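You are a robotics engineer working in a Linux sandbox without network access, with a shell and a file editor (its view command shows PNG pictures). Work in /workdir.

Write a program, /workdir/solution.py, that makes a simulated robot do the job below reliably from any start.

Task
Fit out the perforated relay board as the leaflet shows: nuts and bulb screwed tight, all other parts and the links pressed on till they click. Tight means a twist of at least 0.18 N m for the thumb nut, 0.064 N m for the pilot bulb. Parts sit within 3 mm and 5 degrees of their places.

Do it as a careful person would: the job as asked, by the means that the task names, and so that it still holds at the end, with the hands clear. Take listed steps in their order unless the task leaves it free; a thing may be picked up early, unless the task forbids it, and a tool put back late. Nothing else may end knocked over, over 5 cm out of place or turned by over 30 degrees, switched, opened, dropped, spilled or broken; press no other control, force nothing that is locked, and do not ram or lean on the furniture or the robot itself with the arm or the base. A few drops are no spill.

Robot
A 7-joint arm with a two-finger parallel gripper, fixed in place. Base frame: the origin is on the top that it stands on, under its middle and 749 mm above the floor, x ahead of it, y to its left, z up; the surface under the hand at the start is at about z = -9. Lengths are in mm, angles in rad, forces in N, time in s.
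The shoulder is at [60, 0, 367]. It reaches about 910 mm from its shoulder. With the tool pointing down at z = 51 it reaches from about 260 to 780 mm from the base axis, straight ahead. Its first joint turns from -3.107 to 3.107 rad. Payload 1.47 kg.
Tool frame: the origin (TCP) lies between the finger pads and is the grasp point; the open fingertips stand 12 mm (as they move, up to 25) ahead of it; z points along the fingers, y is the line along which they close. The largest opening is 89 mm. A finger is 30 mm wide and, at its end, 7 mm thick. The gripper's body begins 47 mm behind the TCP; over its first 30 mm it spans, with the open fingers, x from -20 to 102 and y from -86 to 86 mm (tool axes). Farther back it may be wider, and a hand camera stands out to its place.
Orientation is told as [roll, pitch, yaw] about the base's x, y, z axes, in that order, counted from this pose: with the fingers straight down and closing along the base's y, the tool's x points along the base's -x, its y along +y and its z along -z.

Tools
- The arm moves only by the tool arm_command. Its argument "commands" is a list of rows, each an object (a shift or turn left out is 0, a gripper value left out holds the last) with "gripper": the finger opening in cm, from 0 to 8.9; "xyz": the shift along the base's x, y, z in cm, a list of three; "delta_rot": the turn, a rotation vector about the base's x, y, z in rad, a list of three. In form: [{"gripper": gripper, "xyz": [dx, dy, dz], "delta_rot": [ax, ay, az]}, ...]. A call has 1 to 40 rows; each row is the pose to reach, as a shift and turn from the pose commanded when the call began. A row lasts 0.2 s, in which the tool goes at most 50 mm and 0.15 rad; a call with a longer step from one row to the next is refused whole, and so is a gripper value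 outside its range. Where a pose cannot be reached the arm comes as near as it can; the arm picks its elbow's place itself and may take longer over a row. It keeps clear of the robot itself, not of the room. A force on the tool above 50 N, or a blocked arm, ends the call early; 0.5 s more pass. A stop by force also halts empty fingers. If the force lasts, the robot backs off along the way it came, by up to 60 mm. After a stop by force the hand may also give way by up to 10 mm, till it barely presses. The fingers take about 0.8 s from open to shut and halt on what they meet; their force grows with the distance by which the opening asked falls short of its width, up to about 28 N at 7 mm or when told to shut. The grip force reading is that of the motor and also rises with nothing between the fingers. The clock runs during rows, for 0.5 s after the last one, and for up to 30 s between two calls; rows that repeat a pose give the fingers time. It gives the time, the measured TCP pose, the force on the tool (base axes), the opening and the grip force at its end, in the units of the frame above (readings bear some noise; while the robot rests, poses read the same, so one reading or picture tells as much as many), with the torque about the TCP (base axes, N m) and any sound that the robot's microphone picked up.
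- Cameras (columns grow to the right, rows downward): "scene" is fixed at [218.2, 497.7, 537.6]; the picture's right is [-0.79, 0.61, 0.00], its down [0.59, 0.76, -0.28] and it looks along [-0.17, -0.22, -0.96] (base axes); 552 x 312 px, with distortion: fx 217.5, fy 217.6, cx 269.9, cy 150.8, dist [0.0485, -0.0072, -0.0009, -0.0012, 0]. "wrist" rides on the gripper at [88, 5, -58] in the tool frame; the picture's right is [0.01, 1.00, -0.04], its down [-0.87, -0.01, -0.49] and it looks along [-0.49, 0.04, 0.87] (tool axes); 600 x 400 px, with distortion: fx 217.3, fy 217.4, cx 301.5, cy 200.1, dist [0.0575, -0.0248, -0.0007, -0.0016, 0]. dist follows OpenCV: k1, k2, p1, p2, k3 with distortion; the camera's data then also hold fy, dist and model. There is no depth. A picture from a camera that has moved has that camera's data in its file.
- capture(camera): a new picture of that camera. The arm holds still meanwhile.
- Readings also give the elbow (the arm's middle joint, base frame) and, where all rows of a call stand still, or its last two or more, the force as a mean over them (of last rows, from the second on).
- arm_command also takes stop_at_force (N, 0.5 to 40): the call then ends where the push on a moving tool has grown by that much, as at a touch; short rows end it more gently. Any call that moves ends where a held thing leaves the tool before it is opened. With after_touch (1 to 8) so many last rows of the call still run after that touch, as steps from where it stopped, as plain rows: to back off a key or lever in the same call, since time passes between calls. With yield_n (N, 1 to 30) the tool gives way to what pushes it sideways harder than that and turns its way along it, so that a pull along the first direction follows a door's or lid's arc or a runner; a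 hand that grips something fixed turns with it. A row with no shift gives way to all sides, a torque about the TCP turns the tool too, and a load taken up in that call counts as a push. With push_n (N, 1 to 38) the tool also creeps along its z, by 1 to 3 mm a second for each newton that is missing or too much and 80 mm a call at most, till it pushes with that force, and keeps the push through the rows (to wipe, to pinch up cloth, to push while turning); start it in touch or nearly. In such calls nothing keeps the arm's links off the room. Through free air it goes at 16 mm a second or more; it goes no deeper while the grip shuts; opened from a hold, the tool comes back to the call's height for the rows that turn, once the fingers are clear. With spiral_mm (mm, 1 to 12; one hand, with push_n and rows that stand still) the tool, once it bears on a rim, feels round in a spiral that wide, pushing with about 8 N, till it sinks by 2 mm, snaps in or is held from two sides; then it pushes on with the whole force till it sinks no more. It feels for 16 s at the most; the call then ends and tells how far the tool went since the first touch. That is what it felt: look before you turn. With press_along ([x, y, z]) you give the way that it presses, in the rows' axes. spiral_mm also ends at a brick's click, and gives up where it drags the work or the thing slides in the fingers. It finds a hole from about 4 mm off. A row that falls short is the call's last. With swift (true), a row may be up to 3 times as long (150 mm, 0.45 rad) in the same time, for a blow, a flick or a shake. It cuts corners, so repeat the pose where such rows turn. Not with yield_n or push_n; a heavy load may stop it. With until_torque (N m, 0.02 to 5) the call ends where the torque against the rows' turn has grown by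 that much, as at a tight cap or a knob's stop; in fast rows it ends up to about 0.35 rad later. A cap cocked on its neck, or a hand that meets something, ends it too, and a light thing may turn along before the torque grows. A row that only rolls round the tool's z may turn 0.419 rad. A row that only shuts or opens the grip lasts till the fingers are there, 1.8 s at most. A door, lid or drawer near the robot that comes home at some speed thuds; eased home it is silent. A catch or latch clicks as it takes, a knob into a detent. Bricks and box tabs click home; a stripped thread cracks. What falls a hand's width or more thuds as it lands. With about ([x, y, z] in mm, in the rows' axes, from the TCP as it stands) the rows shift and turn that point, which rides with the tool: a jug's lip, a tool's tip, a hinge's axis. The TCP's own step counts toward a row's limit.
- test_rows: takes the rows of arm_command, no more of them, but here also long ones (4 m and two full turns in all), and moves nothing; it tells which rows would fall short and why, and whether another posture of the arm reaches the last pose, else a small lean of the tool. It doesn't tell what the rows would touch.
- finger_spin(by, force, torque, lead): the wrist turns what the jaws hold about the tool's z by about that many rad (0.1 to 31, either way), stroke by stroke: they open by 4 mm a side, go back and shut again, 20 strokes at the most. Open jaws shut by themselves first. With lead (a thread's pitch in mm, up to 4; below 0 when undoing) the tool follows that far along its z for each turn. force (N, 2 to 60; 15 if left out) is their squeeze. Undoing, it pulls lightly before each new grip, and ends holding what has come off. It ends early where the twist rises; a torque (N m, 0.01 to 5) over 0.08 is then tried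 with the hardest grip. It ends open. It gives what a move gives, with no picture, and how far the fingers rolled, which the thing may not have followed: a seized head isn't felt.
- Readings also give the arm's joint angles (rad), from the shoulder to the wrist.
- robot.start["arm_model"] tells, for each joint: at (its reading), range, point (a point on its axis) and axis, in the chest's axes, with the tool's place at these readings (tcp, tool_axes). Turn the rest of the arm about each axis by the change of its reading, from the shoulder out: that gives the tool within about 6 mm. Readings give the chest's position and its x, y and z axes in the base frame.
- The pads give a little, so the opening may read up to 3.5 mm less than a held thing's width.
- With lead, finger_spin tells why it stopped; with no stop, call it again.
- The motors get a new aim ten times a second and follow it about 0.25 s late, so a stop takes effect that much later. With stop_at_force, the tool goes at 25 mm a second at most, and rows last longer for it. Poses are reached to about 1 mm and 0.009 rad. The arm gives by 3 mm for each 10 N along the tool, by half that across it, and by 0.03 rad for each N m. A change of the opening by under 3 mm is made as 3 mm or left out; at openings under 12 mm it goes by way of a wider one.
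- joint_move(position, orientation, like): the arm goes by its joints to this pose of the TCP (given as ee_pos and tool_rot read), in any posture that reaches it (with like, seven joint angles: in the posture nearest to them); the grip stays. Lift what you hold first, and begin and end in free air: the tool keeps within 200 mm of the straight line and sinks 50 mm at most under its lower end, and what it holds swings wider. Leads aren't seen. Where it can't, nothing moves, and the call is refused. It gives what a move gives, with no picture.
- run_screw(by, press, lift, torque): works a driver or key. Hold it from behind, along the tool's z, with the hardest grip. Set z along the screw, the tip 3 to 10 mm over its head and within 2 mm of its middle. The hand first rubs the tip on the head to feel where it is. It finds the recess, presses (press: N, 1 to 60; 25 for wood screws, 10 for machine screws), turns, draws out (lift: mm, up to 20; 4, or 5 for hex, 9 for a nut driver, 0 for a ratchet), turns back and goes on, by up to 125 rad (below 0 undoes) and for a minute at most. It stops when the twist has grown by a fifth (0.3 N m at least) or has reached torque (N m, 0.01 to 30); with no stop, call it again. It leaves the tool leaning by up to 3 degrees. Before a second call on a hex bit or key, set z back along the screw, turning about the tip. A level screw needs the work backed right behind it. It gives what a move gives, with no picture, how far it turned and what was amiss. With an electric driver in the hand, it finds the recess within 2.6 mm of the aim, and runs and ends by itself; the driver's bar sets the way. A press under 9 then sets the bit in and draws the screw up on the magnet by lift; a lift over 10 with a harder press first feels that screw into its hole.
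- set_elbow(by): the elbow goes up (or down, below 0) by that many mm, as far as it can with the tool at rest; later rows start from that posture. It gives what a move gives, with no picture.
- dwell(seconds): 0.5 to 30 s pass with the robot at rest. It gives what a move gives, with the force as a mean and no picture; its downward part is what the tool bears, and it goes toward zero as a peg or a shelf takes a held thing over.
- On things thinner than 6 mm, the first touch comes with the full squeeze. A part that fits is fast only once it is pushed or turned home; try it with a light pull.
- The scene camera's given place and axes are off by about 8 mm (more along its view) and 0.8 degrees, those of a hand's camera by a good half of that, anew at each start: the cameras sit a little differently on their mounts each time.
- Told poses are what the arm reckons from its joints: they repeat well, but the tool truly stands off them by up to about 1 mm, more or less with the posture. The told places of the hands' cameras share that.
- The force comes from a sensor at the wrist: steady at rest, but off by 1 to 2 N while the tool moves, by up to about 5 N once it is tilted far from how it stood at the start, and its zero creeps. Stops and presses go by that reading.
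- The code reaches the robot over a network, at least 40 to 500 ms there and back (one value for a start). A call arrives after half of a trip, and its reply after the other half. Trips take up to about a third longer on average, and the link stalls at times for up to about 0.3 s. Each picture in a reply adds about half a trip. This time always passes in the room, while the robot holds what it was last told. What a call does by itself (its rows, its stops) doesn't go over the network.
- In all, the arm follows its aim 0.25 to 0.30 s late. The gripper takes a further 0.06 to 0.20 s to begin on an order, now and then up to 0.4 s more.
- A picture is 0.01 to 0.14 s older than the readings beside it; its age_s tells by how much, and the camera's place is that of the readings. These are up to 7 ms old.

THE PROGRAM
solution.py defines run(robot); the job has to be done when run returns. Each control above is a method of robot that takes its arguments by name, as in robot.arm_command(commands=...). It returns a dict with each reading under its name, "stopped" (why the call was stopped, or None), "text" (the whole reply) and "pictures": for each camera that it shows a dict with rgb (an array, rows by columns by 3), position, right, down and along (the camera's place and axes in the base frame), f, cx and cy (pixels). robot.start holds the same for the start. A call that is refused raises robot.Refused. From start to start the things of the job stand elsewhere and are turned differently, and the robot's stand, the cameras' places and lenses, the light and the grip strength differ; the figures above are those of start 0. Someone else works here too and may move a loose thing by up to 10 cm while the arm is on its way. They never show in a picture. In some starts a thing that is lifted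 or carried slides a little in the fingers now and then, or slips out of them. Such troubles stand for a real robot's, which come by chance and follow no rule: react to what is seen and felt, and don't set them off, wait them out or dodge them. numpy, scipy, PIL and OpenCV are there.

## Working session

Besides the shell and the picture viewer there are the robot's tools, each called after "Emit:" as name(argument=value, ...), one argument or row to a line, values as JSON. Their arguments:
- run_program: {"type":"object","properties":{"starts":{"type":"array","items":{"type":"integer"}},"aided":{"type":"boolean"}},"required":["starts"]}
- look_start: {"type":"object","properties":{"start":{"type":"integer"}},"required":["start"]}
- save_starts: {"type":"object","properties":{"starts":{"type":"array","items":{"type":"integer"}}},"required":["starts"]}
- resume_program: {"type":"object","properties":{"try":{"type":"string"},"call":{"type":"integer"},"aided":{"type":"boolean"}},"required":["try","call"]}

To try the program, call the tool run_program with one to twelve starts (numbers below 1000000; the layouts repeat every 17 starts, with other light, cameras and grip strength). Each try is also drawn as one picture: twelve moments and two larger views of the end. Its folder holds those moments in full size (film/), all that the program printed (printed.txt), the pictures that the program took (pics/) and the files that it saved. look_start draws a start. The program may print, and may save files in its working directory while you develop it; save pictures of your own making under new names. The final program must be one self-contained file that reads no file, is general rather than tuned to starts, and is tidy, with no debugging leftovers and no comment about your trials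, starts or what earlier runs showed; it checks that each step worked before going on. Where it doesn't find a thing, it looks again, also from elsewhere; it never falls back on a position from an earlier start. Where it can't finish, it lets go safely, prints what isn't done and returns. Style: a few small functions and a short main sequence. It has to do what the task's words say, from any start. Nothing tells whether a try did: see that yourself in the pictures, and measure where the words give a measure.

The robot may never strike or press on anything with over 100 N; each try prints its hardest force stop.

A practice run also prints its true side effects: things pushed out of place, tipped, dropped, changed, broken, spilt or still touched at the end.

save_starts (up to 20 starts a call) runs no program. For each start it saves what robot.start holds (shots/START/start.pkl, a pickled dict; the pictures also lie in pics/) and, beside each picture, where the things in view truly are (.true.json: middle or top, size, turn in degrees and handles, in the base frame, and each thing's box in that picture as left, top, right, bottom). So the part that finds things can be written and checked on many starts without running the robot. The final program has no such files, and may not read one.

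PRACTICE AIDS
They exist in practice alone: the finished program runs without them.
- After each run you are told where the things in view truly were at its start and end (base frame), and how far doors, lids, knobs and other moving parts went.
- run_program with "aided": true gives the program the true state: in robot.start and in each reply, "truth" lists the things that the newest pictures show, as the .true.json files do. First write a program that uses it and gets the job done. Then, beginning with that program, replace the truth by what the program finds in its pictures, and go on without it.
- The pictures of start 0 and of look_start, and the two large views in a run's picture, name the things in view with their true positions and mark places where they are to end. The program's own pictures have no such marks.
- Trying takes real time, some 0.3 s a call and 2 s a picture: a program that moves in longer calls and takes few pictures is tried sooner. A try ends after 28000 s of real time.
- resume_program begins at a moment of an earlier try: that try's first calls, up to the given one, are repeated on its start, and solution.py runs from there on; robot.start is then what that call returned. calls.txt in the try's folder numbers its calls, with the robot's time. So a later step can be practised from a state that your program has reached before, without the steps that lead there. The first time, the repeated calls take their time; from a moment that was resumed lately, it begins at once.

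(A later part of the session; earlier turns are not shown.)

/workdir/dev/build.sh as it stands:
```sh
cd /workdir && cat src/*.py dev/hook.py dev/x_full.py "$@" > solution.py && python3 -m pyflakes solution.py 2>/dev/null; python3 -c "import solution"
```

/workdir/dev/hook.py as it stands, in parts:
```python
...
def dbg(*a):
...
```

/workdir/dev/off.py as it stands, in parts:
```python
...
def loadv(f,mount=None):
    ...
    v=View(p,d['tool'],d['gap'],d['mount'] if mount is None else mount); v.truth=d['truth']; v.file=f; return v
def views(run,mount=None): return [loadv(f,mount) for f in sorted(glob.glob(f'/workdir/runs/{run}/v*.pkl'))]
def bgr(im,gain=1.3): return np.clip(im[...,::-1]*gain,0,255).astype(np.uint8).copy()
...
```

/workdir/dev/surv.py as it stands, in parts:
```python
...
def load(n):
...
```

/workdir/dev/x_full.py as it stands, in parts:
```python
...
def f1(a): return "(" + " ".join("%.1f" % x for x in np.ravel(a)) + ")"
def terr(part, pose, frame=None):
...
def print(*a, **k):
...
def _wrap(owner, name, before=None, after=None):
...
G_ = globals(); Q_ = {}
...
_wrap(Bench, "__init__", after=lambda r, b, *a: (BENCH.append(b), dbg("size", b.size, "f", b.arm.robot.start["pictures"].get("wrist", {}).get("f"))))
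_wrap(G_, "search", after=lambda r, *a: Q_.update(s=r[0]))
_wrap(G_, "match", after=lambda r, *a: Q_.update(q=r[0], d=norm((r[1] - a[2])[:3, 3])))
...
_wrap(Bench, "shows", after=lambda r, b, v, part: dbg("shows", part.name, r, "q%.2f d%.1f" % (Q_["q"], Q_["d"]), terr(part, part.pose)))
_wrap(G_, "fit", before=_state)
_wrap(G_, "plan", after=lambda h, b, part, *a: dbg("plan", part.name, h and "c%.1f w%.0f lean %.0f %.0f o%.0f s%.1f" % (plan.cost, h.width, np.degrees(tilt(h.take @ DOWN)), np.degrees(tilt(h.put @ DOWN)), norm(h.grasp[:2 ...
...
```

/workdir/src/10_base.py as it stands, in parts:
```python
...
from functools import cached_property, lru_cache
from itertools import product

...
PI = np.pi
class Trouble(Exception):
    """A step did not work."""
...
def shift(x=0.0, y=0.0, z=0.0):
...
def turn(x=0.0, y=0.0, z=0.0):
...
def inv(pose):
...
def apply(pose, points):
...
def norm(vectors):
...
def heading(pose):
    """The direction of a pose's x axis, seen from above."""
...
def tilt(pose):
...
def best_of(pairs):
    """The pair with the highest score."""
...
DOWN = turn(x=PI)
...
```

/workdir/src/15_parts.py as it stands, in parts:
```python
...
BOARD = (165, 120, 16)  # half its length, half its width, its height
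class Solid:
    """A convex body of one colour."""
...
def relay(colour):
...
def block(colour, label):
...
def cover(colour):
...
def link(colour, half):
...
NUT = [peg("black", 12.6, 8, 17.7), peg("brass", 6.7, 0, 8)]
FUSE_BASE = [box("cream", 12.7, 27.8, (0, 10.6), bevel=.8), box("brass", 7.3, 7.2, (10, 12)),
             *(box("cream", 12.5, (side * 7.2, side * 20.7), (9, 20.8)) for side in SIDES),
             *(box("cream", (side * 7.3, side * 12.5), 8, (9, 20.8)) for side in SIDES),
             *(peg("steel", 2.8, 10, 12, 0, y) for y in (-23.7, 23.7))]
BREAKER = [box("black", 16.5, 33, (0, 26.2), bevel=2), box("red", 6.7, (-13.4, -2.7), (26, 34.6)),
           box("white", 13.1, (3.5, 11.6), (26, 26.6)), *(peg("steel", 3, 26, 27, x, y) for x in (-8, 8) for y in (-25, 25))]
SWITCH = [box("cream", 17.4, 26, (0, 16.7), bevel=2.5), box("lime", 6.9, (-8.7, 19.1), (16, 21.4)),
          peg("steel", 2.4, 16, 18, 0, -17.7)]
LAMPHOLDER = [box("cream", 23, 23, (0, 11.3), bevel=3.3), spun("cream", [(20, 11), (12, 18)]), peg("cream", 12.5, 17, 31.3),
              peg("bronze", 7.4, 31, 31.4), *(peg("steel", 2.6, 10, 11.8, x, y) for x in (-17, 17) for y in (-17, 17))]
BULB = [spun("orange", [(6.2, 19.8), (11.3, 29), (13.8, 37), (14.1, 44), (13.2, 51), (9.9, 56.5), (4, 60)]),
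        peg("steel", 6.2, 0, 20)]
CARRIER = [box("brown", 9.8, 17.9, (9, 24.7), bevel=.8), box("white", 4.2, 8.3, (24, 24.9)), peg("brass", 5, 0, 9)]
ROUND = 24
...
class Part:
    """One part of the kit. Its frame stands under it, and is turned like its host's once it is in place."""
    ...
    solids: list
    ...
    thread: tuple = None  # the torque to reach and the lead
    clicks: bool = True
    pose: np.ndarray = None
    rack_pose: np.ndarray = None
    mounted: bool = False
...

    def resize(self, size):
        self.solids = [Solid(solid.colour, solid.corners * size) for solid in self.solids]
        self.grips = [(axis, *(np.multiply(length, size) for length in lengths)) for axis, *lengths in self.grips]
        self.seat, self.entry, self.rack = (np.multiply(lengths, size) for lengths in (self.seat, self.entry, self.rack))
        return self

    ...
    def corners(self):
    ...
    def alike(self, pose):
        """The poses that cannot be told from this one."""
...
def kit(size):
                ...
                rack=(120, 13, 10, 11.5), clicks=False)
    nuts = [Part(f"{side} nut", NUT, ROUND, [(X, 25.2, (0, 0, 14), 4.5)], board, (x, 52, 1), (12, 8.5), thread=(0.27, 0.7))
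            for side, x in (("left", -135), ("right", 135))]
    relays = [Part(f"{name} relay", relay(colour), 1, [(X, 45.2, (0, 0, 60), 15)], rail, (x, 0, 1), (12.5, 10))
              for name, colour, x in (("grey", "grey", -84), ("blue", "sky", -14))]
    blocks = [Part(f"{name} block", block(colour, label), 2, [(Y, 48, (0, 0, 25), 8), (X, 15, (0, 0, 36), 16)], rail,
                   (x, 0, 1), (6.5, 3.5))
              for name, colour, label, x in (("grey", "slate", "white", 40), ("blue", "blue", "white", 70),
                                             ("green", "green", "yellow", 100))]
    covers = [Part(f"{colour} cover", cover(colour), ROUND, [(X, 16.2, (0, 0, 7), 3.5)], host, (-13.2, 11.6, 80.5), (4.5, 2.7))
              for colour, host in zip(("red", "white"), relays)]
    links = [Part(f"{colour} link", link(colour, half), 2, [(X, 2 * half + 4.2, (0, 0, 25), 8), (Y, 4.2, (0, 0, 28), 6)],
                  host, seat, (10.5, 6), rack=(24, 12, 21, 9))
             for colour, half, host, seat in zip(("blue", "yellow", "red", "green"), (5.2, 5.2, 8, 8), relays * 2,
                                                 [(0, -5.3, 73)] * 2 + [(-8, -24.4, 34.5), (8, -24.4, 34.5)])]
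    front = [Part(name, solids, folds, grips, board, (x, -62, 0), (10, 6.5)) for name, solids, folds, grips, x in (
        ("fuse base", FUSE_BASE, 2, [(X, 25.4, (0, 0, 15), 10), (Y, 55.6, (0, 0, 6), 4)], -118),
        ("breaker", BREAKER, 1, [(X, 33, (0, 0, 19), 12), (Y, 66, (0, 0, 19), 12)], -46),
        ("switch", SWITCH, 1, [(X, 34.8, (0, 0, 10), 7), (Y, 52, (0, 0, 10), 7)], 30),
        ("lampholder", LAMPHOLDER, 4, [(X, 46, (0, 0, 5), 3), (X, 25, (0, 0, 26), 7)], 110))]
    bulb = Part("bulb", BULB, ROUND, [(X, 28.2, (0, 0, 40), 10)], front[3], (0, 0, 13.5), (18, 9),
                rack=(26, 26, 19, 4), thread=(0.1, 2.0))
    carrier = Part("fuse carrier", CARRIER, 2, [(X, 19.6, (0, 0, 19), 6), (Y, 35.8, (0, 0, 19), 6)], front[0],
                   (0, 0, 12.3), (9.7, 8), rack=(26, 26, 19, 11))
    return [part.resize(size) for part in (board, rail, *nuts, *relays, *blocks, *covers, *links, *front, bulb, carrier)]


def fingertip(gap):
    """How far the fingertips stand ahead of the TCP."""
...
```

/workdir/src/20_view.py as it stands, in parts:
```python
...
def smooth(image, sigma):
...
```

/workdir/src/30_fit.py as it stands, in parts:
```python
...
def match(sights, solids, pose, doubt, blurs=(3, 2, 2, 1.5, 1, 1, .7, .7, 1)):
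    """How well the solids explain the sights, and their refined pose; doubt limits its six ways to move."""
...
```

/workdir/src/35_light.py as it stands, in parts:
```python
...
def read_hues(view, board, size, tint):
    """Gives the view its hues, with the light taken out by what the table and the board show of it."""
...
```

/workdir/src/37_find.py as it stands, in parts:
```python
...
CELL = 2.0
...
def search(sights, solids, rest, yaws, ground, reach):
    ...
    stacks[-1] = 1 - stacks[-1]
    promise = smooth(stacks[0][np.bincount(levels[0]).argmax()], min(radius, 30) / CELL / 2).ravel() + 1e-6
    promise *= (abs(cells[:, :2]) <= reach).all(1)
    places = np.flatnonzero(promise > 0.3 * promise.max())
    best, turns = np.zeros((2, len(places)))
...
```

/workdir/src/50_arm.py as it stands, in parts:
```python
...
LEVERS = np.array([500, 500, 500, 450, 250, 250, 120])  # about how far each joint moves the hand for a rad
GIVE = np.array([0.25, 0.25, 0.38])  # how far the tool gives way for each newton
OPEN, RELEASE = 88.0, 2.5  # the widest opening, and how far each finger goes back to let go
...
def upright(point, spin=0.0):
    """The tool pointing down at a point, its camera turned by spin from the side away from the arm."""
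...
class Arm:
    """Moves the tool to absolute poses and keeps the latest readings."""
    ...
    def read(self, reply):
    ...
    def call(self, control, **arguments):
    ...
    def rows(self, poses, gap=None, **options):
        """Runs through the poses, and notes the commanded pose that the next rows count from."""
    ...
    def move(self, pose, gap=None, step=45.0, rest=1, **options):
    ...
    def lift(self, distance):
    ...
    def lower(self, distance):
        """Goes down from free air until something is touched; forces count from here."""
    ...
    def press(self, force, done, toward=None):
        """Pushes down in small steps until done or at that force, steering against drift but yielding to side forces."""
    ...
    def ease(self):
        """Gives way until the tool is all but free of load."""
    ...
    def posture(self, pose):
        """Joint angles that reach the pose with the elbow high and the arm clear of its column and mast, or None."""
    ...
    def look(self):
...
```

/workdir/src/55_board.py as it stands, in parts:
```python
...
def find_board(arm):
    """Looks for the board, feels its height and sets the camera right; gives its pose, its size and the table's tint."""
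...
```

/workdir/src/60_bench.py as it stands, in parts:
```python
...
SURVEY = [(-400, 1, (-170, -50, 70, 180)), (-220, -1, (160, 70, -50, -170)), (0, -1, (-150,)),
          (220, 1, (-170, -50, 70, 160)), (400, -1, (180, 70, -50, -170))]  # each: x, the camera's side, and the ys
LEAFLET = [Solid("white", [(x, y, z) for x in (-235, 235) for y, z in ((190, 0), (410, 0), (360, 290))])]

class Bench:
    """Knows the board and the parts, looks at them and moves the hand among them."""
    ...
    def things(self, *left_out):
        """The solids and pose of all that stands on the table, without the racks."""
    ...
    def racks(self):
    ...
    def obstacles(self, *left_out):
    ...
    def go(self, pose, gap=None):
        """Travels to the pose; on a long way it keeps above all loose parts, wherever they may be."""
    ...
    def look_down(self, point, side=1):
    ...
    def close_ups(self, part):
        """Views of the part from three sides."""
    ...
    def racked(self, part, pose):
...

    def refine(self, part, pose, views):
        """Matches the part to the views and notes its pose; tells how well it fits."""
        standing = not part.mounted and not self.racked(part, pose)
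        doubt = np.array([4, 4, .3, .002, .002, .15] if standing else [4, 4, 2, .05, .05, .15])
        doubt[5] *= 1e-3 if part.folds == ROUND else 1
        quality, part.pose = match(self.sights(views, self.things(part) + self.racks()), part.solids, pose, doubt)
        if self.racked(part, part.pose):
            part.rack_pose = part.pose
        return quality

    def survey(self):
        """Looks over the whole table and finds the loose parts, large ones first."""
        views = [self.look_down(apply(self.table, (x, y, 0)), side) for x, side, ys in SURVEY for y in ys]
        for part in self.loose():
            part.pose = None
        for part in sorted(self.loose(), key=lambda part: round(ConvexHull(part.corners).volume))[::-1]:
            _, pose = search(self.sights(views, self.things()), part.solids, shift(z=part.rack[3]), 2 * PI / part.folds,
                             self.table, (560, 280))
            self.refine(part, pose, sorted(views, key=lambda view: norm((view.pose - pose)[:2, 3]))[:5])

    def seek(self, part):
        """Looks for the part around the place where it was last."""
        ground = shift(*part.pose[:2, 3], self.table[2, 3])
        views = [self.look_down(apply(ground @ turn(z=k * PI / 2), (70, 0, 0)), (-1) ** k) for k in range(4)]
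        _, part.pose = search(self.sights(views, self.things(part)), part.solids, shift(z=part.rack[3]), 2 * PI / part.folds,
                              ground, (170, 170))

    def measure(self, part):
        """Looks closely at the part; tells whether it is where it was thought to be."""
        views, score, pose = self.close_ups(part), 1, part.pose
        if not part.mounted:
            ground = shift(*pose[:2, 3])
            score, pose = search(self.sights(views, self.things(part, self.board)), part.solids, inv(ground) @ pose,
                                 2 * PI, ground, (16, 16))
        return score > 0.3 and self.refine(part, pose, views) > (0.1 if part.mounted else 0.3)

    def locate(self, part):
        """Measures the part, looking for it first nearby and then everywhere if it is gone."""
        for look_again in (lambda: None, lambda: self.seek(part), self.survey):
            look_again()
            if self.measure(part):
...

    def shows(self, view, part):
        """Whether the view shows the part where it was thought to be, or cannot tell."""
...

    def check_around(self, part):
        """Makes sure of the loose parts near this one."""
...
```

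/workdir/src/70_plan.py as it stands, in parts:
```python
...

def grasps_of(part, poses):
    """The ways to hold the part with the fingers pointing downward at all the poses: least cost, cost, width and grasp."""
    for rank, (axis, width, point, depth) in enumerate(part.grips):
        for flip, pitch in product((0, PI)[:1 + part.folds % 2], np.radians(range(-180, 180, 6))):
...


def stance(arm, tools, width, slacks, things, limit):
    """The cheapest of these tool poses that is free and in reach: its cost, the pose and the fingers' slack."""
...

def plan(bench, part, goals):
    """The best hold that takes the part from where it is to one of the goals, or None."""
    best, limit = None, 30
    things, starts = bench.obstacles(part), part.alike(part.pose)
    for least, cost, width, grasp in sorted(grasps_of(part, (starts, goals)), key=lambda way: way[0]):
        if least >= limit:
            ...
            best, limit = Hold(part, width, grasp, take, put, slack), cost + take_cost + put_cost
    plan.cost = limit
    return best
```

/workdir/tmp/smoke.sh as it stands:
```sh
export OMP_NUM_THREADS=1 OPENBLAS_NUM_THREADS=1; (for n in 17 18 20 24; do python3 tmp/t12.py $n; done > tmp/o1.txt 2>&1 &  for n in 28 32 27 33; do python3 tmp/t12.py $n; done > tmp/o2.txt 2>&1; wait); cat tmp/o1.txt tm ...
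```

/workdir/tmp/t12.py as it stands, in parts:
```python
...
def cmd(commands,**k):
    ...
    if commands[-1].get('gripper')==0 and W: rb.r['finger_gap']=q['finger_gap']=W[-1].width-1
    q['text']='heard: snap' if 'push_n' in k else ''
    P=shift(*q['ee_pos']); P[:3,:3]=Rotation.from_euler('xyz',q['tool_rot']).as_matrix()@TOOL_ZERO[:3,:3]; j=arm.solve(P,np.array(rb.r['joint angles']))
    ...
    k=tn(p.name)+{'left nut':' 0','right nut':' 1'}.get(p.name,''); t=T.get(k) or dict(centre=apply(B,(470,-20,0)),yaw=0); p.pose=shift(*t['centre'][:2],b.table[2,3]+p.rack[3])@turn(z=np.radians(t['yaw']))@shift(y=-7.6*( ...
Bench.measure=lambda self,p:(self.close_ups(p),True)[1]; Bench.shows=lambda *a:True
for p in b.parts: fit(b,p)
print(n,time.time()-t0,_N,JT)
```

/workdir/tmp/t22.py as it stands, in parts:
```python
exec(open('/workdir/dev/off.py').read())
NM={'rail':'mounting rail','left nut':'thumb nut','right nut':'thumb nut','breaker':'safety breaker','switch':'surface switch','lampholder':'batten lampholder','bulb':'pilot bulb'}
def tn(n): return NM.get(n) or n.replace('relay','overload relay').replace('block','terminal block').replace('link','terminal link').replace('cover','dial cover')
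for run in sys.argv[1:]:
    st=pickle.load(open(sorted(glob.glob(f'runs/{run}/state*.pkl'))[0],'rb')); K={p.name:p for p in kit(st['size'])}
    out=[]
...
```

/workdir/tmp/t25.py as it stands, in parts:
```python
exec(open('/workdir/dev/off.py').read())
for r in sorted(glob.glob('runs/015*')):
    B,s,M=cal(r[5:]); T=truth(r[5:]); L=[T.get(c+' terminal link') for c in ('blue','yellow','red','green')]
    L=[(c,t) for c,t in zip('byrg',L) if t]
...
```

```bash
cd /workdir && python3 - <<'EOF'
def sub(f,a,b):
    s=open(f).read(); assert s.count(a)==1,(f,a,s.count(a)); open(f,'w').write(s.replace(a,b))
sub('src/10_base.py','from itertools import product','from itertools import permutations, product')
f='src/15_parts.py'
sub(f,'''    clicks: bool = True
''','''    clicks: bool = True
    spot: tuple = None  # where the fingertips may press on it, told like a grip; if None, on the middle of its top
''')
sub(f,'''        self.solids = [Solid(solid.colour, solid.corners * size) for solid in self.solids]
        self.grips = [(axis, *(np.multiply(length, size) for length in lengths)) for axis, *lengths in self.grips]
''','''        grips = self.spot or (X, 0, (0, 0, self.corners[:, 2].max()), 0), *self.grips
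        self.spot, *self.grips = [(axis, *(np.multiply(length, size) for length in lengths)) for axis, *lengths in grips]
        self.solids = [Solid(solid.colour, solid.corners * size) for solid in self.solids]
''')
s=open(f).read()
a=s.index('    nuts = [Part('); b=s.index('    return [part.resize')
s=s[:a]+'''    nuts = [Part(f"{side} nut", NUT, ROUND, [(X, 25.2, (0, 0, 14), 4.5)], board, (x, 52, 1), (12, 8.5),
                 thread=(0.27, 0.7), clicks=False) for side, x in (("left", -135), ("right", 135))]
    relays = [Part(f"{name} relay", relay(colour), 1, [(X, 45.2, (0, 0, 60), 15)], rail, (x, 0, 1), (12.5, 10),
                   spot=(Y, 0, (0, -6, 81), 0)) for name, colour, x in (("grey", "grey", -84), ("blue", "sky", -14))]
    blocks = [Part(f"{name} block", block(colour, label), 2, [(Y, 48, (0, 0, 25), 8), (X, 15, (0, 0, 36), 16)], rail,
                   (x, 0, 1), (7.5, 4.8))
              for name, colour, label, x in (("grey", "slate", "white", 40), ("blue", "blue", "white", 70),
                                             ("green", "green", "yellow", 100))]
    covers = [Part(f"{colour} cover", cover(colour), ROUND, [(X, 16.2, (0, 0, 7), 3.5)], host, (-13.2, 11.6, 80.5), (4.5, 2))
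              for colour, host in zip(("red", "white"), relays)]
    links = [Part(f"{colour} link", link(colour, half), 2, [(X, 2 * half + 4.2, (0, 0, 25), 8), (Y, 4.2, (0, 0, 28), 6)],
                  host, seat, (10.5, 5.5), rack=(24, 12, 21, 9))
             for colour, half, host, seat in zip(("blue", "yellow", "red", "green"), (5.2, 5.2, 8, 8), relays * 2,
                                                 [(0, -5.3, 72)] * 2 + [(-8, -24.4, 33.5), (8, -24.4, 33.5)])]
    front = [Part(name, solids, folds, grips, board, (x, -62, 0), (8, 5.5), spot=(X, gap, (0, 0, top), 0))
             for name, solids, folds, grips, x, gap, top in (
                 ("fuse base", FUSE_BASE, 2, [(X, 25.4, (0, 0, 15), 10), (Y, 55.6, (0, 0, 6), 4)], -118, 0, 20.8),
                 ("breaker", BREAKER, 1, [(X, 33, (0, 0, 19), 12), (Y, 66, (0, 0, 19), 12)], -46, 20, 26.6),
                 ("switch", SWITCH, 1, [(X, 34.8, (0, 0, 10), 7), (Y, 52, (0, 0, 10), 7)], 30, 20, 16.7),
                 ("lampholder", LAMPHOLDER, 4, [(X, 46, (0, 0, 5), 3), (X, 25, (0, 0, 26), 7)], 110, 35, 13.5))]
    bulb = Part("bulb", BULB, ROUND, [(X, 28.2, (0, 0, 40), 10)], front[3], (0, 0, 13.5), (18, 9),
                rack=(26, 26, 19, 4), thread=(0.1, 3.0), clicks=False)
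    carrier = Part("fuse carrier", CARRIER, 2, [(X, 19.6, (0, 0, 19), 6), (Y, 35.8, (0, 0, 19), 6)], front[0],
                   (0, 0, 12.3), (9.7, 6.5), rack=(26, 26, 19, 11))
'''+s[b:]
open(f,'w').write(s)

f='src/60_bench.py'
s=open(f).read()
a=s.index('    def refine('); b=s.index('    def shows(')
s=s[:a]+'''    def refine(self, part, pose, views):
        """Matches a loose part to the views and notes its pose; tells how well it fits."""
        doubt = np.array([4, 4, 1, .03, .03, .15] if self.racked(part, pose) else [4, 4, .3, .002, .002, .15])
        doubt[5] *= 1e-3 if part.folds == ROUND else 1
        views = sorted(views, key=lambda view: norm((view.pose - pose)[:2, 3]))[:5]
        quality, part.pose = match(self.sights(views, self.things(part) + self.racks()), part.solids, pose, doubt)
        if self.racked(part, part.pose):
            part.rack_pose = part.pose
        return quality

    def refine_seated(self, part, views):
        """Notes how a mounted part is shifted on the board or leans on its host; tells how far its top is off."""
        top = np.array([0, 0, part.spot[2][2]])
        quality, pose = match(self.sights(views, self.things(part)), part.solids, part.pose,
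                              [2, 2, 2, .04, .04, 1e-4 if part.folds == ROUND else .05])
        if quality < 0.2:
            return np.full(3, np.inf)
        pose = inv(part.goal) @ pose
        x, y, z = apply(pose, top) - top
        part.pose = part.goal @ (shift(x, y) if part.host is self.board else turn(-y / top[2], x / top[2])) @ turn(z=heading(pose))
        return np.array([x, y, z])

    def overview(self):
        return [self.look_down(apply(self.table, (x, y, 0)), side) for x, side, ys in SURVEY for y in ys]

    def find_group(self, parts, views):
        """Finds one part, or several that stand in a row in any order."""
        sights, found = self.sights(views, self.things(*parts)), []
        slots = [shift(x=(k - (len(parts) - 1) / 2) * SLOT * self.size) for k in range(len(parts))]
        for order in permutations(slots):
            row = [Solid(solid.colour, apply(slot, solid.corners)) for part, slot in zip(parts, order) for solid in part.solids]
            score, pose = next(search(sights, row, shift(z=parts[0].rack[3]), 2 * PI / parts[0].folds, self.table, TABLE))
            found.append((score, pose @ np.array(order)))
        for part, pose in zip(parts, best_of(found)[1]):
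            self.refine(part, pose, views)

    def survey(self):
        """Looks over the whole table and finds the parts: large ones first, and last the row of links."""
        views, links = self.overview(), [part for part in self.parts if part.name.endswith("link")]
        for part in sorted(self.parts, key=lambda part: round(ConvexHull(part.corners).volume))[::-1]:
            if part not in links:
                self.find_group([part], views)
        self.find_group(links, views)

    def seek(self, part):
        """Looks for the part around the place where it was last."""
        ground = shift(*part.pose[:2, 3], self.table[2, 3])
        views = [self.look_down(apply(ground @ turn(z=k * PI / 2), (70, 0, 0)), (-1) ** k) for k in range(4)]
        _, part.pose = next(search(self.sights(views, self.things(part)), part.solids, shift(z=part.rack[3]), 2 * PI / part.folds,
                                   ground, (170, 170)))

    def measure(self, part):
        """Looks closely at a loose part; tells whether it is where it was thought to be."""
        views, score, pose = self.close_ups(part), 1, part.pose
        if not self.racked(part, pose):
            ground = shift(*pose[:2, 3])
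            score, pose = next(search(self.sights(views, self.things(part, self.board)), part.solids, inv(ground) @ pose,
                                      2 * PI, ground, (16, 16)))
        return score > 0.3 and self.refine(part, pose, views) > 0.3

    def locate(self, part):
        """Measures the part, looking for it first nearby and then everywhere if it is gone; tells whether it is found."""
        for look_again in (lambda: None, lambda: self.seek(part), lambda: self.find_group([part], self.overview())):
            look_again()
            if self.measure(part):
                return True
        return False

'''+s[b:]
s=s.replace('''LEAFLET = [''','''TABLE, SLOT = (560, 280), 38  # how far the table is searched along the board's x and y; the spacing of the links' rack
LEAFLET = [''')
open(f,'w').write(s)

f='src/70_plan.py'
sub(f,'def grasps_of(part, poses):','def grasps_of(part, grips, poses):')
sub(f,'in enumerate(part.grips):','in enumerate(grips):')
sub(f,'def plan(bench, part, goals):','def plan(bench, part, goal, grips):')
sub(f,'from where it is to one of the goals, or None','from where it is to the goal, or None')
sub(f,'things, starts = bench.obstacles(part), part.alike(part.pose)','things, starts, goals = bench.obstacles(part), part.alike(part.pose), part.alike(goal)')
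sub(f,'grasps_of(part, (starts, goals))','grasps_of(part, grips, (starts, goals))')
sub(f,'    plan.cost = limit\n','')
EOF
cat > src/80_work.py <<'EOF'


# ---------------------------------------------------------------- handling the parts

def clear_of(hold):
    """How far the tool must draw back along itself to have the fingertips clear of the part."""
    return fingertip(hold.width) - apply(inv(hold.grasp), hold.part.corners)[:, 2].min()


def check_held(bench):
    hold = bench.hold
    hold.part.pose = bench.arm.pose @ inv(hold.grasp)
    if not max(hold.width - 4.5, 1) < bench.arm.gap < hold.width + 2.5:
        raise Trouble("it is not in the fingers as it should be")


def pick(bench, hold):
    arm, part = bench.arm, hold.part
    above = hold.take @ shift(z=-clear_of(hold) - 8)
    bench.go(above @ shift(z=-22), max(hold.width + 2 * hold.slack, 12))
    if not bench.shows(bench.look(), part):
        raise Trouble("it has moved")
    arm.move(above, rest=2)
    if arm.move(hold.take, step=3, rest=2, stop_at_force=5)["stopped"] and norm((arm.pose - hold.take)[:3, 3]) > 2:
        part.failed_grasps.append(hold.take)
        arm.move(above, step=8)
        raise Trouble("something is in the fingers' way")
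    arm.rows([arm.aim], 0)
    bench.hold = hold
    check_held(bench)
    arm.lift(20)
    arm.move(arm.aim @ shift(z=-25))
    check_held(bench)


def release(bench):
    hold, bench.hold = bench.hold, None
    bench.arm.rows([bench.arm.aim], max(hold.width + 2 * RELEASE, bench.arm.gap + 3))
    bench.arm.move(bench.arm.aim @ shift(z=-clear_of(hold) - 15), step=8)


def set_down(bench, tool):
    bench.go(shift(z=30) @ tool)
    bench.arm.lower(40)
    bench.arm.press(8, lambda: bench.arm.pose[2, 3] < tool[2, 3] + 2)
    bench.hold.part.pose = tool @ inv(bench.hold.grasp)
    release(bench)


def let_go(bench):
    """Puts what is still in the fingers back where it was taken."""
    if bench.hold and bench.arm.gap > 1:
        set_down(bench, bench.hold.take)
    bench.hold = None


def slide(bench):
    """How far the held part has slid down in the fingers, as the camera sees it."""
    view, hold = bench.arm.look(), bench.hold
    pose = view.tool @ inv(hold.grasp)
    doubt = [*(0.7 - 0.55 * abs(hold.grasp[:2, 1])), 4, .003, .003, .003]
    fits = [match([(view, view.fingers)], hold.part.solids, shift(z=-drop) @ pose, doubt, (3, 2, 1.5, 1, 1)) for drop in (0, 5)]
    quality, drop = best_of((quality - 0.01 * abs(pose - seen)[2, 3], (pose - seen)[2, 3]) for quality, seen in fits)
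    return drop if quality > 0.1 and drop > 2 else 0


def offer(bench, tool, feel):
    """Lowers the held part onto its pegs or into its holes, feeling round for them if asked; tells whether it is in."""
    arm, part = bench.arm, bench.hold.part
    rim, inside = part.entry

    def entered():
        return arm.pose[2, 3] < tool[2, 3] + inside or part.clicks and not arm.owed

    bench.go(shift(z=rim + 20) @ tool)
    check_held(bench)
    arm.move(shift(z=rim + 9) @ tool, step=8, rest=2)
    arm.lower(rim + 12)
    arm.press(9, entered)
    if not entered():
        inside += slide(bench)
    if feel and not entered():
        stop = arm.rows([arm.aim] * 8, push_n=10, press_along=[0, 0, -1], spiral_mm=3.5)["stopped"]
        inside += 3.5 * ("sank" in (stop or ""))
        arm.ease()
    check_held(bench)
    if entered():
        return True
    arm.lift(15)
    return False


def mount(bench):
    """Carries the held part to its seat and presses it on. A square part may fit only after a quarter turn."""
    arm, hold, part = bench.arm, bench.hold, bench.hold.part
    tools = [hold.put]
    if part.folds == 4:
        crossed = [pose @ hold.grasp for pose in part.alike(hold.put @ inv(hold.grasp))[1::2]]
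        tools.append(stance(arm, crossed, hold.width, (RELEASE,), bench.obstacles(part), 30)[1])
    arm.owed = int(part.clicks)
    if not any(offer(bench, tool, feel) for feel, tool in product((False, True), tools) if tool is not None):
        raise Trouble("it does not go on")
    lowest = min(arm.pose[2, 3], hold.put[2, 3]) - 4
    arm.press(PUSH * part.clicks, lambda: not arm.owed or arm.pose[2, 3] < lowest)
    check_held(bench)
    part.pose, part.mounted = part.goal, True
    release(bench)


def press_on(bench, part):
    """Presses on a mounted part with the fingertips until all has clicked."""
    arm, hold = bench.arm, plan(bench, part, part.pose, [part.spot])
    if hold:
        above = shift(z=8) @ hold.put
        bench.go(above @ shift(z=-clear_of(hold) - 15), hold.width)
        arm.move(above, step=4, rest=2, stop_at_force=5)
        arm.lower(13)
        arm.press(PUSH + 2, lambda: not arm.owed or arm.pose[2, 3] < hold.put[2, 3] - 6)
        arm.move(arm.aim @ shift(z=-clear_of(hold) - 15), step=8)


def latch(bench, part):
    """Presses home whatever has not clicked or has popped loose, beginning with this part and its host."""
    mounted = [other for other in bench.parts if other.mounted and other.clicks]
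    for other in sorted(mounted, key=lambda other: (other not in (part, part.host), norm((other.pose - part.pose)[:3, 3])))[:5]:
        if bench.arm.owed:
            press_on(bench, other)
    return not bench.arm.owed


def screw(bench, part):
    """Turns the part, which stands on its thread, until it is tight; tells whether it got so."""
    arm, (torque, lead), (_, width, point, depth) = bench.arm, part.thread, part.grips[0]
    tools = [upright(apply(part.goal, point + [0, 0, 4])) @ turn(y=-lean) @ shift(z=depth - fingertip(width))
             for lean in np.arange(0, 0.15, 0.01)]
    tool = next((tool for tool in tools if arm.posture(tool) is not None), tools[0])
    bench.go(tool @ shift(z=-45), width + 12)
    arm.move(tool, step=4, rest=2, stop_at_force=5)
    tight = any("twist" in (arm.call("finger_spin", by=25, torque=torque, lead=lead)["stopped"] or "") for _ in range(6))
    arm.rows([arm.aim], width + 12)
    arm.move(arm.aim @ shift(z=-50), step=8)
    return tight


def fit(bench, part):
    """Brings a part from wherever it lies to its seat and makes it fast."""
    bench.check_around(part)
    if not bench.locate(part):
        raise Trouble("it is not to be found")
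    hold = plan(bench, part, part.goal, part.grips)
    if hold is None:
        raise Trouble("there is no way to hold it")
    pick(bench, hold)
    mount(bench)
    fast = (not part.thread or screw(bench, part)) & latch(bench, part)
    views = bench.close_ups(part)
    if part.host is not bench.board:
        bench.refine_seated(part.host, views)
    if norm(bench.refine_seated(part, views)) > 3 or not fast:
        print(f"{part.name}: not seen in place" if fast else f"{part.name}: not fast")


def run(robot):
    arm = Arm(robot)
    bench = Bench(arm, *find_board(arm))
    bench.survey()
    bench.board.mounted = True
    for part in bench.parts:
        for attempt in range(4):
            try:
                let_go(bench)
                if part.mounted or not part.host.mounted or attempt == 3:
                    break
                if attempt and part.host is not bench.board:
                    bench.refine_seated(part.host, bench.close_ups(part.host))
                fit(bench, part)
            except (Trouble, robot.Refused) as trouble:
                print(f"{part.name}: {trouble}")
        if not part.mounted:
            print("Not done:", part.name)
EOF
sed -i 's/^GIVE = np/PUSH = 38  # the hardest push\nGIVE = np/' src/50_arm.py
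python3 - <<'EOF'
f='/workdir/dev/x_full.py'
s=open(f).read()
s=s[:s.index('_wrap(G_, "search"')]+'''_search = search
def search(*a):
    for r in _search(*a):
        Q_.update(s=r[0]); yield r
_wrap(G_, "match", after=lambda r, *a: Q_.update(q=r[0], d=norm((r[1] - a[2])[:3, 3])))
_wrap(Bench, "refine", after=lambda r, b, part, *a: dbg("refine", part.name, "s%.2f q%.2f d%.1f" % (Q_.get("s", 0), r, Q_["d"]), "terr", terr(part, part.pose), f1(part.pose[:3, 3])))
_wrap(Bench, "refine_seated", after=lambda r, b, part, *a: dbg("seated", part.name, "q%.2f" % Q_["q"], "off", f1(r), "terr", terr(part, part.pose)))
_wrap(Bench, "shows", after=lambda r, b, v, part: dbg("shows", part.name, r, "q%.2f d%.1f" % (Q_["q"], Q_["d"]), terr(part, part.pose)))
_wrap(G_, "fit", before=_state)
_wrap(G_, "plan", after=lambda h, b, part, *a: dbg("plan", part.name, h and "w%.0f lean %.0f %.0f o%.0f s%.1f" % (h.width, np.degrees(tilt(h.take @ DOWN)), np.degrees(tilt(h.put @ DOWN)), norm(h.grasp[:2, 3]), h.slack)))
_wrap(G_, "slide", after=lambda r, b: dbg("slide %.1f" % r, terr(b.hold.part, b.arm.pose @ inv(b.hold.grasp), b.arm.pose)))
_wrap(G_, "press_on", before=lambda b, p: dbg("PRESS_ON", p.name))
def _left(what, arm):
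    h = BENCH and BENCH[0].hold
    if h: dbg(what, "%.1f" % (arm.pose - h.put)[2, 3], f1(((arm.pose - h.put)[:3, 3] @ BENCH[0].board.pose[:3, :3])[:2]), "o%d" % arm.owed)
    elif BENCH: dbg(what, "o%d" % arm.owed)
def _after_call(r, arm, control):
    Q_["F"] = np.maximum(Q_.get("F", 0), [arm.force[2], norm(arm.force[:2])])
    for w in re.findall("pop|thud|crack|left the tool|passed its limit at \\\\d+|blocked|out of reach", r["text"])[:1]: dbg("EVENT", w, _N[0])
    if "first touch" in r["text"]: _left("spiral " + ("SANK" if "sank" in r["text"] else "OUT"), arm)
    if control == "finger_spin": dbg("spin %.0f" % r.get("fingers rolled", -1), (r["stopped"] or "")[:14])
_wrap(Arm, "call", after=_after_call)
_wrap(Arm, "lower", after=lambda r, arm, *a: _left("t", arm))
_wrap(Arm, "press", before=lambda *a: Q_.update(F=np.zeros(2)), after=lambda r, arm, *a: Q_["F"][0] > 4 and _left("p%.0f/%.0f" % tuple(Q_["F"]), arm))
'''
open(f,'w').write(s)
EOF
cat > dev/brief.sh <<'EOF'
#!/bin/bash
# dev/brief.sh RUN : one paragraph per part
grep '#' /workdir/runs/$1/log.txt | cut -c6- | sed -n '/=====/,$p' | grep -v "^shows .* True\|^REFUSED joint" | sed -E 's/^plan [a-z ]*[a-z] (w[0-9]|None)/\1/; s/^refine ([a-z ]*) s/R \1 s/; s/^seated/S/; s/^===== /@/; s/^(R .* terr (\([^)]*\)|-)) .*/\1/; s/ terr / /; s/ off / /; s/-0\.0/0.0/g; s/\.0([ )])/\1/g' | tr '\n' ';' | tr '@' '\n'; echo
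EOF
sed -i "s/q\['text'\]='heard: snap' if 'push_n' in k else ''/q['text']='heard: snap' if k.get('stop_at_force')==4 else ''/; s/^Bench.measure=/Bench.refine_seated=lambda *a:np.zeros(3); Bench.measure=/; s/^for p in b.parts: fit(b,p)/for p in b.parts:\n    try: fit(b,p); p.clicks and press_on(b,p)\n    except Trouble as e: print(p.name,e)\nprint([p.name for p in b.parts if p.clicks and not plan(b,p,p.pose,[p.spot])])/" tmp/t12.py
sed -i 's/^_wrap(G_, "fit", before=_state)/_wrap(G_, "fit", before=_state); Q_["q"] = 0/' dev/x_full.py
bash dev/build.sh; time bash tmp/smoke.sh 2>&1 | cut -c1-250 | head -50
```

```text
lampholder there is no way to hold it
['grey relay', 'blue relay', 'fuse base', 'lampholder']
17 88.77165484428406 [840] [228, np.float64(527.3523335921393)]
['grey relay', 'blue relay', 'fuse base']
18 55.296777963638306 [864] [227, np.float64(536.111734890331)]
['grey relay', 'blue relay', 'fuse base']
20 43.57166075706482 [851] [235, np.float64(546.7154824849756)]
lampholder there is no way to hold it
['grey relay', 'blue relay', 'fuse base', 'lampholder']
24 75.99067831039429 [830] [226, np.float64(529.4761986930785)]
['grey relay', 'blue relay', 'fuse base']
28 98.3228063583374 [862] [240, np.float64(540.3282721241716)]
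['grey relay', 'blue relay', 'fuse base']
32 55.907280921936035 [844] [227, np.float64(535.2447848452633)]
lampholder there is no way to hold it
from [ 311. -753.  107.] [-1.24  1.22 -0.02  0.92 -0.02  0.59  0.09] to [ 317. -777.  118.] None 10.665644515149502
Traceback (most recent call last):
  File "/workdir/tmp/t12.py", line 24, in tr
    try: return _tr(self,pose,floor,things,gap,load)
                ~~~^^^^^^^^^^^^^^^^^^^^^^^^^^^^^^^^^
  File "<string>", line 753, in travel
Trouble: out of reach

During handling of the above exception, another exception occurred:

Traceback (most recent call last):
  File "/workdir/tmp/t12.py", line 41, in <module>
    try: fit(b,p); p.clicks and press_on(b,p)
         ~~~^^^^^
  File "<string>", line 1343, in g
  File "<string>", line 1257, in fit
  File "<string>", line 1239, in screw
  File "<string>", line 922, in go
  File "/workdir/tmp/t12.py", line 29, in tr
    a,e=raised(self.aim,h),raised(pose,h); f,l=self.solve(a,self.joints),self.solve(e,self.posture(pose))
                                                                         ~~~~~~~~~~^^^^^^^^^^^^^^^^^^^^^^
  File "<string>", line 705, in solve
TypeError: '>=' not supported between instances of 'NoneType' and 'float'
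['grey relay', 'blue relay', 'fuse base']
33 37.04065489768982 [863] [238, np.float64(545.0061117781713)]
real	5m0.117s
user	9m19.775s
sys	0m1.102s
```

```bash
cd /workdir && cat > tmp/t24.py <<'EOF'
# offline survey on a full run's views
exec(open('/workdir/dev/off.py').read())
NM={'rail':'mounting rail','left nut':'thumb nut','right nut':'thumb nut','breaker':'safety breaker','switch':'surface switch','lampholder':'batten lampholder','bulb':'pilot bulb'}
def tn(n): return NM.get(n) or n.replace('relay','overload relay').replace('block','terminal block').replace('link','terminal link').replace('cover','dial cover')
_s=search; SC=[]
def search(*a):
    for r in _s(*a): SC.append(r[0]); yield r
for run in sys.argv[1:]:
    fs=sorted(glob.glob(f'runs/{run}/state*.pkl'))
    st=pickle.load(open(fs[0],'rb')); b=Bench(None,st['board'],st['size'],st['tint'])
    allv=sorted(glob.glob(f'runs/{run}/v*.pkl')); V=[loadv(f) for f in allv if f[-8:]<=fs[0][-8:]][-17:]
    T=[t for f in allv for t in pickle.load(open(f,'rb'))['truth'] or []]
    for v in V: read_hues(v,b.board.pose,b.size,b.tint)
    b.overview=lambda:V; t0=time.time(); SC.clear(); b.survey(); out=[]
    for part in b.parts:
        e=min([norm((t['centre']-apply(part.pose,(part.corners.min(0)+part.corners.max(0))/2))[:2]) for t in T if t['name']==tn(part.name)],default=-1)
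        out.append('%.0f'%e)
    print(run,'%.0fs'%(time.time()-t0),' '.join(out),np.sort(SC[-24:])[::-1][:4],flush=True)
EOF
export OMP_NUM_THREADS=1 OPENBLAS_NUM_THREADS=1; (python3 tmp/t24.py 017_start46 017_start45 > tmp/o1.txt 2>&1 &  python3 tmp/t24.py 017_start41 017_start34 > tmp/o2.txt 2>&1; wait); cat tmp/o1.txt tmp/o2.txt
```

```text
017_start46 75s 1 0 0 0 1 0 1 0 0 0 133 1 1 1 0 0 1 0 0 0 [0.5  0.48 0.3  0.28]
017_start45 91s 1 1 2 0 1 0 1 2 1 1 1 0 0 0 2 1 0 1 2 1 [0.72 0.72 0.43 0.4 ]
017_start41 76s 1 1 0 1 1 1 1 0 0 1 1 1 0 1 1 1 1 -1 -1 -1 [0.87 0.82 0.46 0.42]
017_start34 90s 1 1 1 1 1 0 0 0 1 1 1 1 0 1 0 1 1 0 0 1 [0.91 0.75 0.49 0.44]
```

```bash
cd /workdir && python3 - <<'EOF'
def sub(f,a,b):
    s=open(f).read(); assert s.count(a)==1,(f,a,s.count(a)); open(f,'w').write(s.replace(a,b))
sub('src/37_find.py','''    promise = smooth(stacks[0][np.bincount(levels[0]).argmax()], min(radius, 30) / CELL / 2).ravel() + 1e-6
''','''    middle = spots[0][:, :2].mean(0)
    promise = smooth(stacks[0][np.bincount(levels[0]).argmax()], min(norm(spots[0][:, :2] - middle).max() + 6, 30) / CELL / 2)
    promise = ndimage.maximum_filter(promise, 1 + 2 * int(norm(middle) / CELL)).ravel() + 1e-6
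''')
sub('src/37_find.py','promise > 0.3 * promise.max())','promise > min(0.3 * promise.max(), 0.06))')
EOF
export OMP_NUM_THREADS=1 OPENBLAS_NUM_THREADS=1; (python3 tmp/t24.py 017_start46 017_start45 > tmp/o1.txt 2>&1 &  python3 tmp/t24.py 017_start41 017_start34 > tmp/o2.txt 2>&1; wait); cat tmp/o1.txt tmp/o2.txt
```

```text
017_start46 99s 1 0 0 0 1 0 1 0 0 0 0 1 1 1 0 0 1 0 0 0 [0.96 0.83 0.5  0.48]
017_start45 104s 1 1 2 0 1 0 1 2 1 1 1 0 0 0 2 1 0 1 2 1 [0.72 0.72 0.43 0.4 ]
017_start41 96s 1 1 0 1 1 1 1 0 0 1 1 1 0 1 1 1 1 -1 -1 -1 [0.87 0.82 0.46 0.45]
017_start34 106s 1 1 1 1 1 0 0 0 1 1 1 1 0 1 0 1 1 0 0 1 [0.91 0.75 0.49 0.46]
```

```bash
cd /workdir && bash dev/build.sh && echo ok
```

```text
ok
```

Emit:
run_program(
  starts=[34,41,46],
  aided=true,
)

```text
start 34: the program ran to its end; ended at 1916 s after 958 calls; force stops 1, the hardest at 50 N; side effects: none; picture: runs/018_start34/film.png
truly, at the start (base frame, mm): mounting rail middle [355.0, 71.0, 10.0], turned 31.0 degrees; thumb nut middle [321.0, -63.0, 1.0], turned -89.0 degrees; grey overload relay middle [151.0, 584.0, 35.0], turned 131.0 degrees; red dial cover middle [259.0, 592.0, -3.0], turned -76.0 degrees; blue terminal link middle [-32.0, 507.0, 19.0], turned -59.0 degrees; red terminal link middle [8.0, 440.0, 19.0], turned -59.0 degrees; blue overload relay middle [207.0, 536.0, 35.0], turned 108.0 degrees; white dial cover middle [77.0, 656.0, -3.0], turned -45.0 degrees; yellow terminal link middle [-12.0, 474.0, 19.0], turned -59.0 degrees; green terminal link middle [29.0, 407.0, 19.0], turned -59.0 degrees; grey terminal block middle [353.0, 13.0, 14.0], turned -40.0 degrees; blue terminal block middle [426.0, -126.0, 14.0], turned -46.0 degrees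; green terminal block middle [409.0, -53.0, 14.0], turned -56.0 degrees; safety breaker middle [106.0, 432.0, 9.0], turned -50.0 degrees; surface switch middle [67.0, 490.0, 3.0], turned -60.0 degrees; fuse base middle [20.0, 570.0, 2.0], turned -49.0 degrees
truly, at the end (base frame, mm): mounting rail middle [268.0, 269.0, 15.0], turned -59.0 degrees; thumb nut middle [196.0, 389.0, 19.0], turned 132.0 degrees; thumb nut middle [340.0, 151.0, 19.0], turned 51.0 degrees; grey overload relay middle [230.0, 348.0, 53.0], turned -59.0 degrees; red terminal link middle [198.0, 338.0, 62.0], turned -58.0 degrees; blue overload relay middle [268.0, 286.0, 53.0], turned -59.0 degrees; green terminal link middle [28.0, 407.0, 19.0], turned -59.0 degrees; grey terminal block middle [289.0, 234.0, 32.0], turned 121.0 degrees; blue terminal block middle [306.0, 208.0, 32.0], turned -58.0 degrees; green terminal block middle [322.0, 181.0, 32.0], turned -59.0 degrees; safety breaker middle [143.0, 249.0, 26.0], turned -59.0 degrees; surface switch middle [183.0, 182.0, 19.0], turned -58.0 degrees; fuse base middle [104.0, 313.0, 19.0], turned -59.0 degrees; fuse carrier middle [104.0, 313.0, 34.0], turned -58.0 degrees; batten lampholder middle [226.0, 112.0, 24.0], turned -58.0 degrees; pilot bulb middle [226.0, 112.0, 52.0], turned -75.0 degrees
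green block: not seen in place
red cover: it is not in the fingers as it should be
green link: not fast

start 41: the program ran to its end; ended at 1813 s after 915 calls; force stops 0; side effects: none; picture: runs/018_start41/film.png
truly, at the start (base frame, mm): mounting rail middle [142.0, -378.0, 14.0], turned -39.0 degrees; thumb nut middle [-1.0, -411.0, 4.0], turned -148.0 degrees; grey overload relay middle [491.0, -34.0, 38.0], turned 48.0 degrees; red dial cover middle [552.0, 31.0, 1.0], turned -101.0 degrees; blue terminal link middle [417.0, 135.0, 23.0], turned -129.0 degrees; red terminal link middle [369.0, 75.0, 23.0], turned -129.0 degrees; blue overload relay middle [463.0, -105.0, 38.0], turned 51.0 degrees; white dial cover middle [521.0, 143.0, 1.0], turned -174.0 degrees; yellow terminal link middle [393.0, 105.0, 23.0], turned -129.0 degrees; green terminal link middle [346.0, 46.0, 23.0], turned -129.0 degrees; grey terminal block middle [93.0, -402.0, 18.0], turned -148.0 degrees; blue terminal block middle [65.0, -453.0, 18.0], turned -105.0 degrees; green terminal block middle [-85.0, -463.0, 18.0], turned -110.0 degrees; safety breaker middle [408.0, 22.0, 13.0], turned -105.0 degrees; surface switch middle [348.0, -15.0, 6.0], turned -120.0 degrees; fuse base middle [473.0, 75.0, 6.0], turned -131.0 degrees
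truly, at the end (base frame, mm): mounting rail middle [297.0, -227.0, 18.0], turned -129.0 degrees; thumb nut middle [381.0, -121.0, 22.0], turned -179.0 degrees; grey overload relay middle [355.0, -166.0, 55.0], turned -129.0 degrees; red dial cover middle [367.0, -159.0, 98.0], turned -158.0 degrees; blue terminal link middle [345.0, -158.0, 103.0], turned -128.0 degrees; red terminal link middle [335.0, -140.0, 64.0], turned -129.0 degrees; blue overload relay middle [312.0, -220.0, 55.0], turned -128.0 degrees; white dial cover middle [324.0, -212.0, 98.0], turned 125.0 degrees; yellow terminal link middle [302.0, -212.0, 103.0], turned -128.0 degrees; green terminal link middle [282.0, -207.0, 64.0], turned -128.0 degrees; grey terminal block middle [272.0, -258.0, 35.0], turned -129.0 degrees; blue terminal block middle [253.0, -281.0, 35.0], turned -128.0 degrees; green terminal block middle [235.0, -305.0, 35.0], turned -129.0 degrees; safety breaker middle [237.0, -120.0, 29.0], turned -129.0 degrees; surface switch middle [189.0, -179.0, 22.0], turned -129.0 degrees; fuse base middle [282.0, -63.0, 22.0], turned -129.0 degrees
green block: not seen in place
blue link: not seen in place
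green link: not seen in place

start 46: the program ran to its end; ended at 2024 s after 1092 calls; force stops 5, the hardest at 78 N; side effects: none; picture: runs/018_start46/film.png
truly, at the start (base frame, mm): mounting rail middle [227.0, -287.0, 15.0], turned -30.0 degrees; thumb nut middle [61.0, -267.0, 6.0], turned -139.0 degrees; thumb nut middle [93.0, -331.0, 6.0], turned -115.0 degrees; grey overload relay middle [490.0, 60.0, 38.0], turned -126.0 degrees; red dial cover middle [591.0, 221.0, 2.0], turned -147.0 degrees; blue terminal link middle [423.0, 258.0, 23.0], turned -120.0 degrees; red terminal link middle [386.0, 194.0, 23.0], turned -120.0 degrees; blue overload relay middle [578.0, 144.0, 38.0], turned -137.0 degrees; white dial cover middle [663.0, 155.0, 2.0], turned -84.0 degrees; yellow terminal link middle [405.0, 226.0, 23.0], turned -120.0 degrees; green terminal link middle [367.0, 162.0, 23.0], turned -120.0 degrees; grey terminal block middle [194.0, -325.0, 19.0], turned -146.0 degrees; blue terminal block middle [138.0, -357.0, 19.0], turned -91.0 degrees; safety breaker middle [459.0, 201.0, 14.0], turned 142.0 degrees; surface switch middle [292.0, -419.0, 8.0], turned 147.0 degrees; fuse base middle [494.0, 277.0, 7.0], turned -132.0 degrees
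truly, at the end (base frame, mm): mounting rail middle [357.0, -115.0, 19.0], turned -120.0 degrees; thumb nut middle [291.0, -228.0, 23.0], turned -110.0 degrees; thumb nut middle [423.0, -1.0, 23.0], turned -40.0 degrees; grey overload relay middle [405.0, -48.0, 55.0], turned -120.0 degrees; red dial cover middle [415.0, -39.0, 96.0], turned 137.0 degrees; blue overload relay middle [371.0, -107.0, 55.0], turned -120.0 degrees; white dial cover middle [380.0, -98.0, 96.0], turned -132.0 degrees; yellow terminal link middle [360.0, -101.0, 101.0], turned -119.0 degrees; blue terminal block middle [323.0, -174.0, 35.0], turned -120.0 degrees; green terminal block middle [309.0, -199.0, 35.0], turned -119.0 degrees; safety breaker middle [284.0, -20.0, 30.0], turned -120.0 degrees; surface switch middle [247.0, -84.0, 23.0], turned -120.0 degrees; fuse base middle [319.0, 40.0, 23.0], turned -120.0 degrees; fuse carrier middle [319.0, 40.0, 36.0], turned -120.0 degrees; batten lampholder middle [215.0, -142.0, 33.0], turned 161.0 degrees; pilot bulb middle [218.0, -137.0, 63.0], turned -91.0 degrees
green block: it is not in the fingers as it should be
green block: not seen in place
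lampholder: it does not go on
lampholder: it does not go on
lampholder: not fast
bulb: not fast
```

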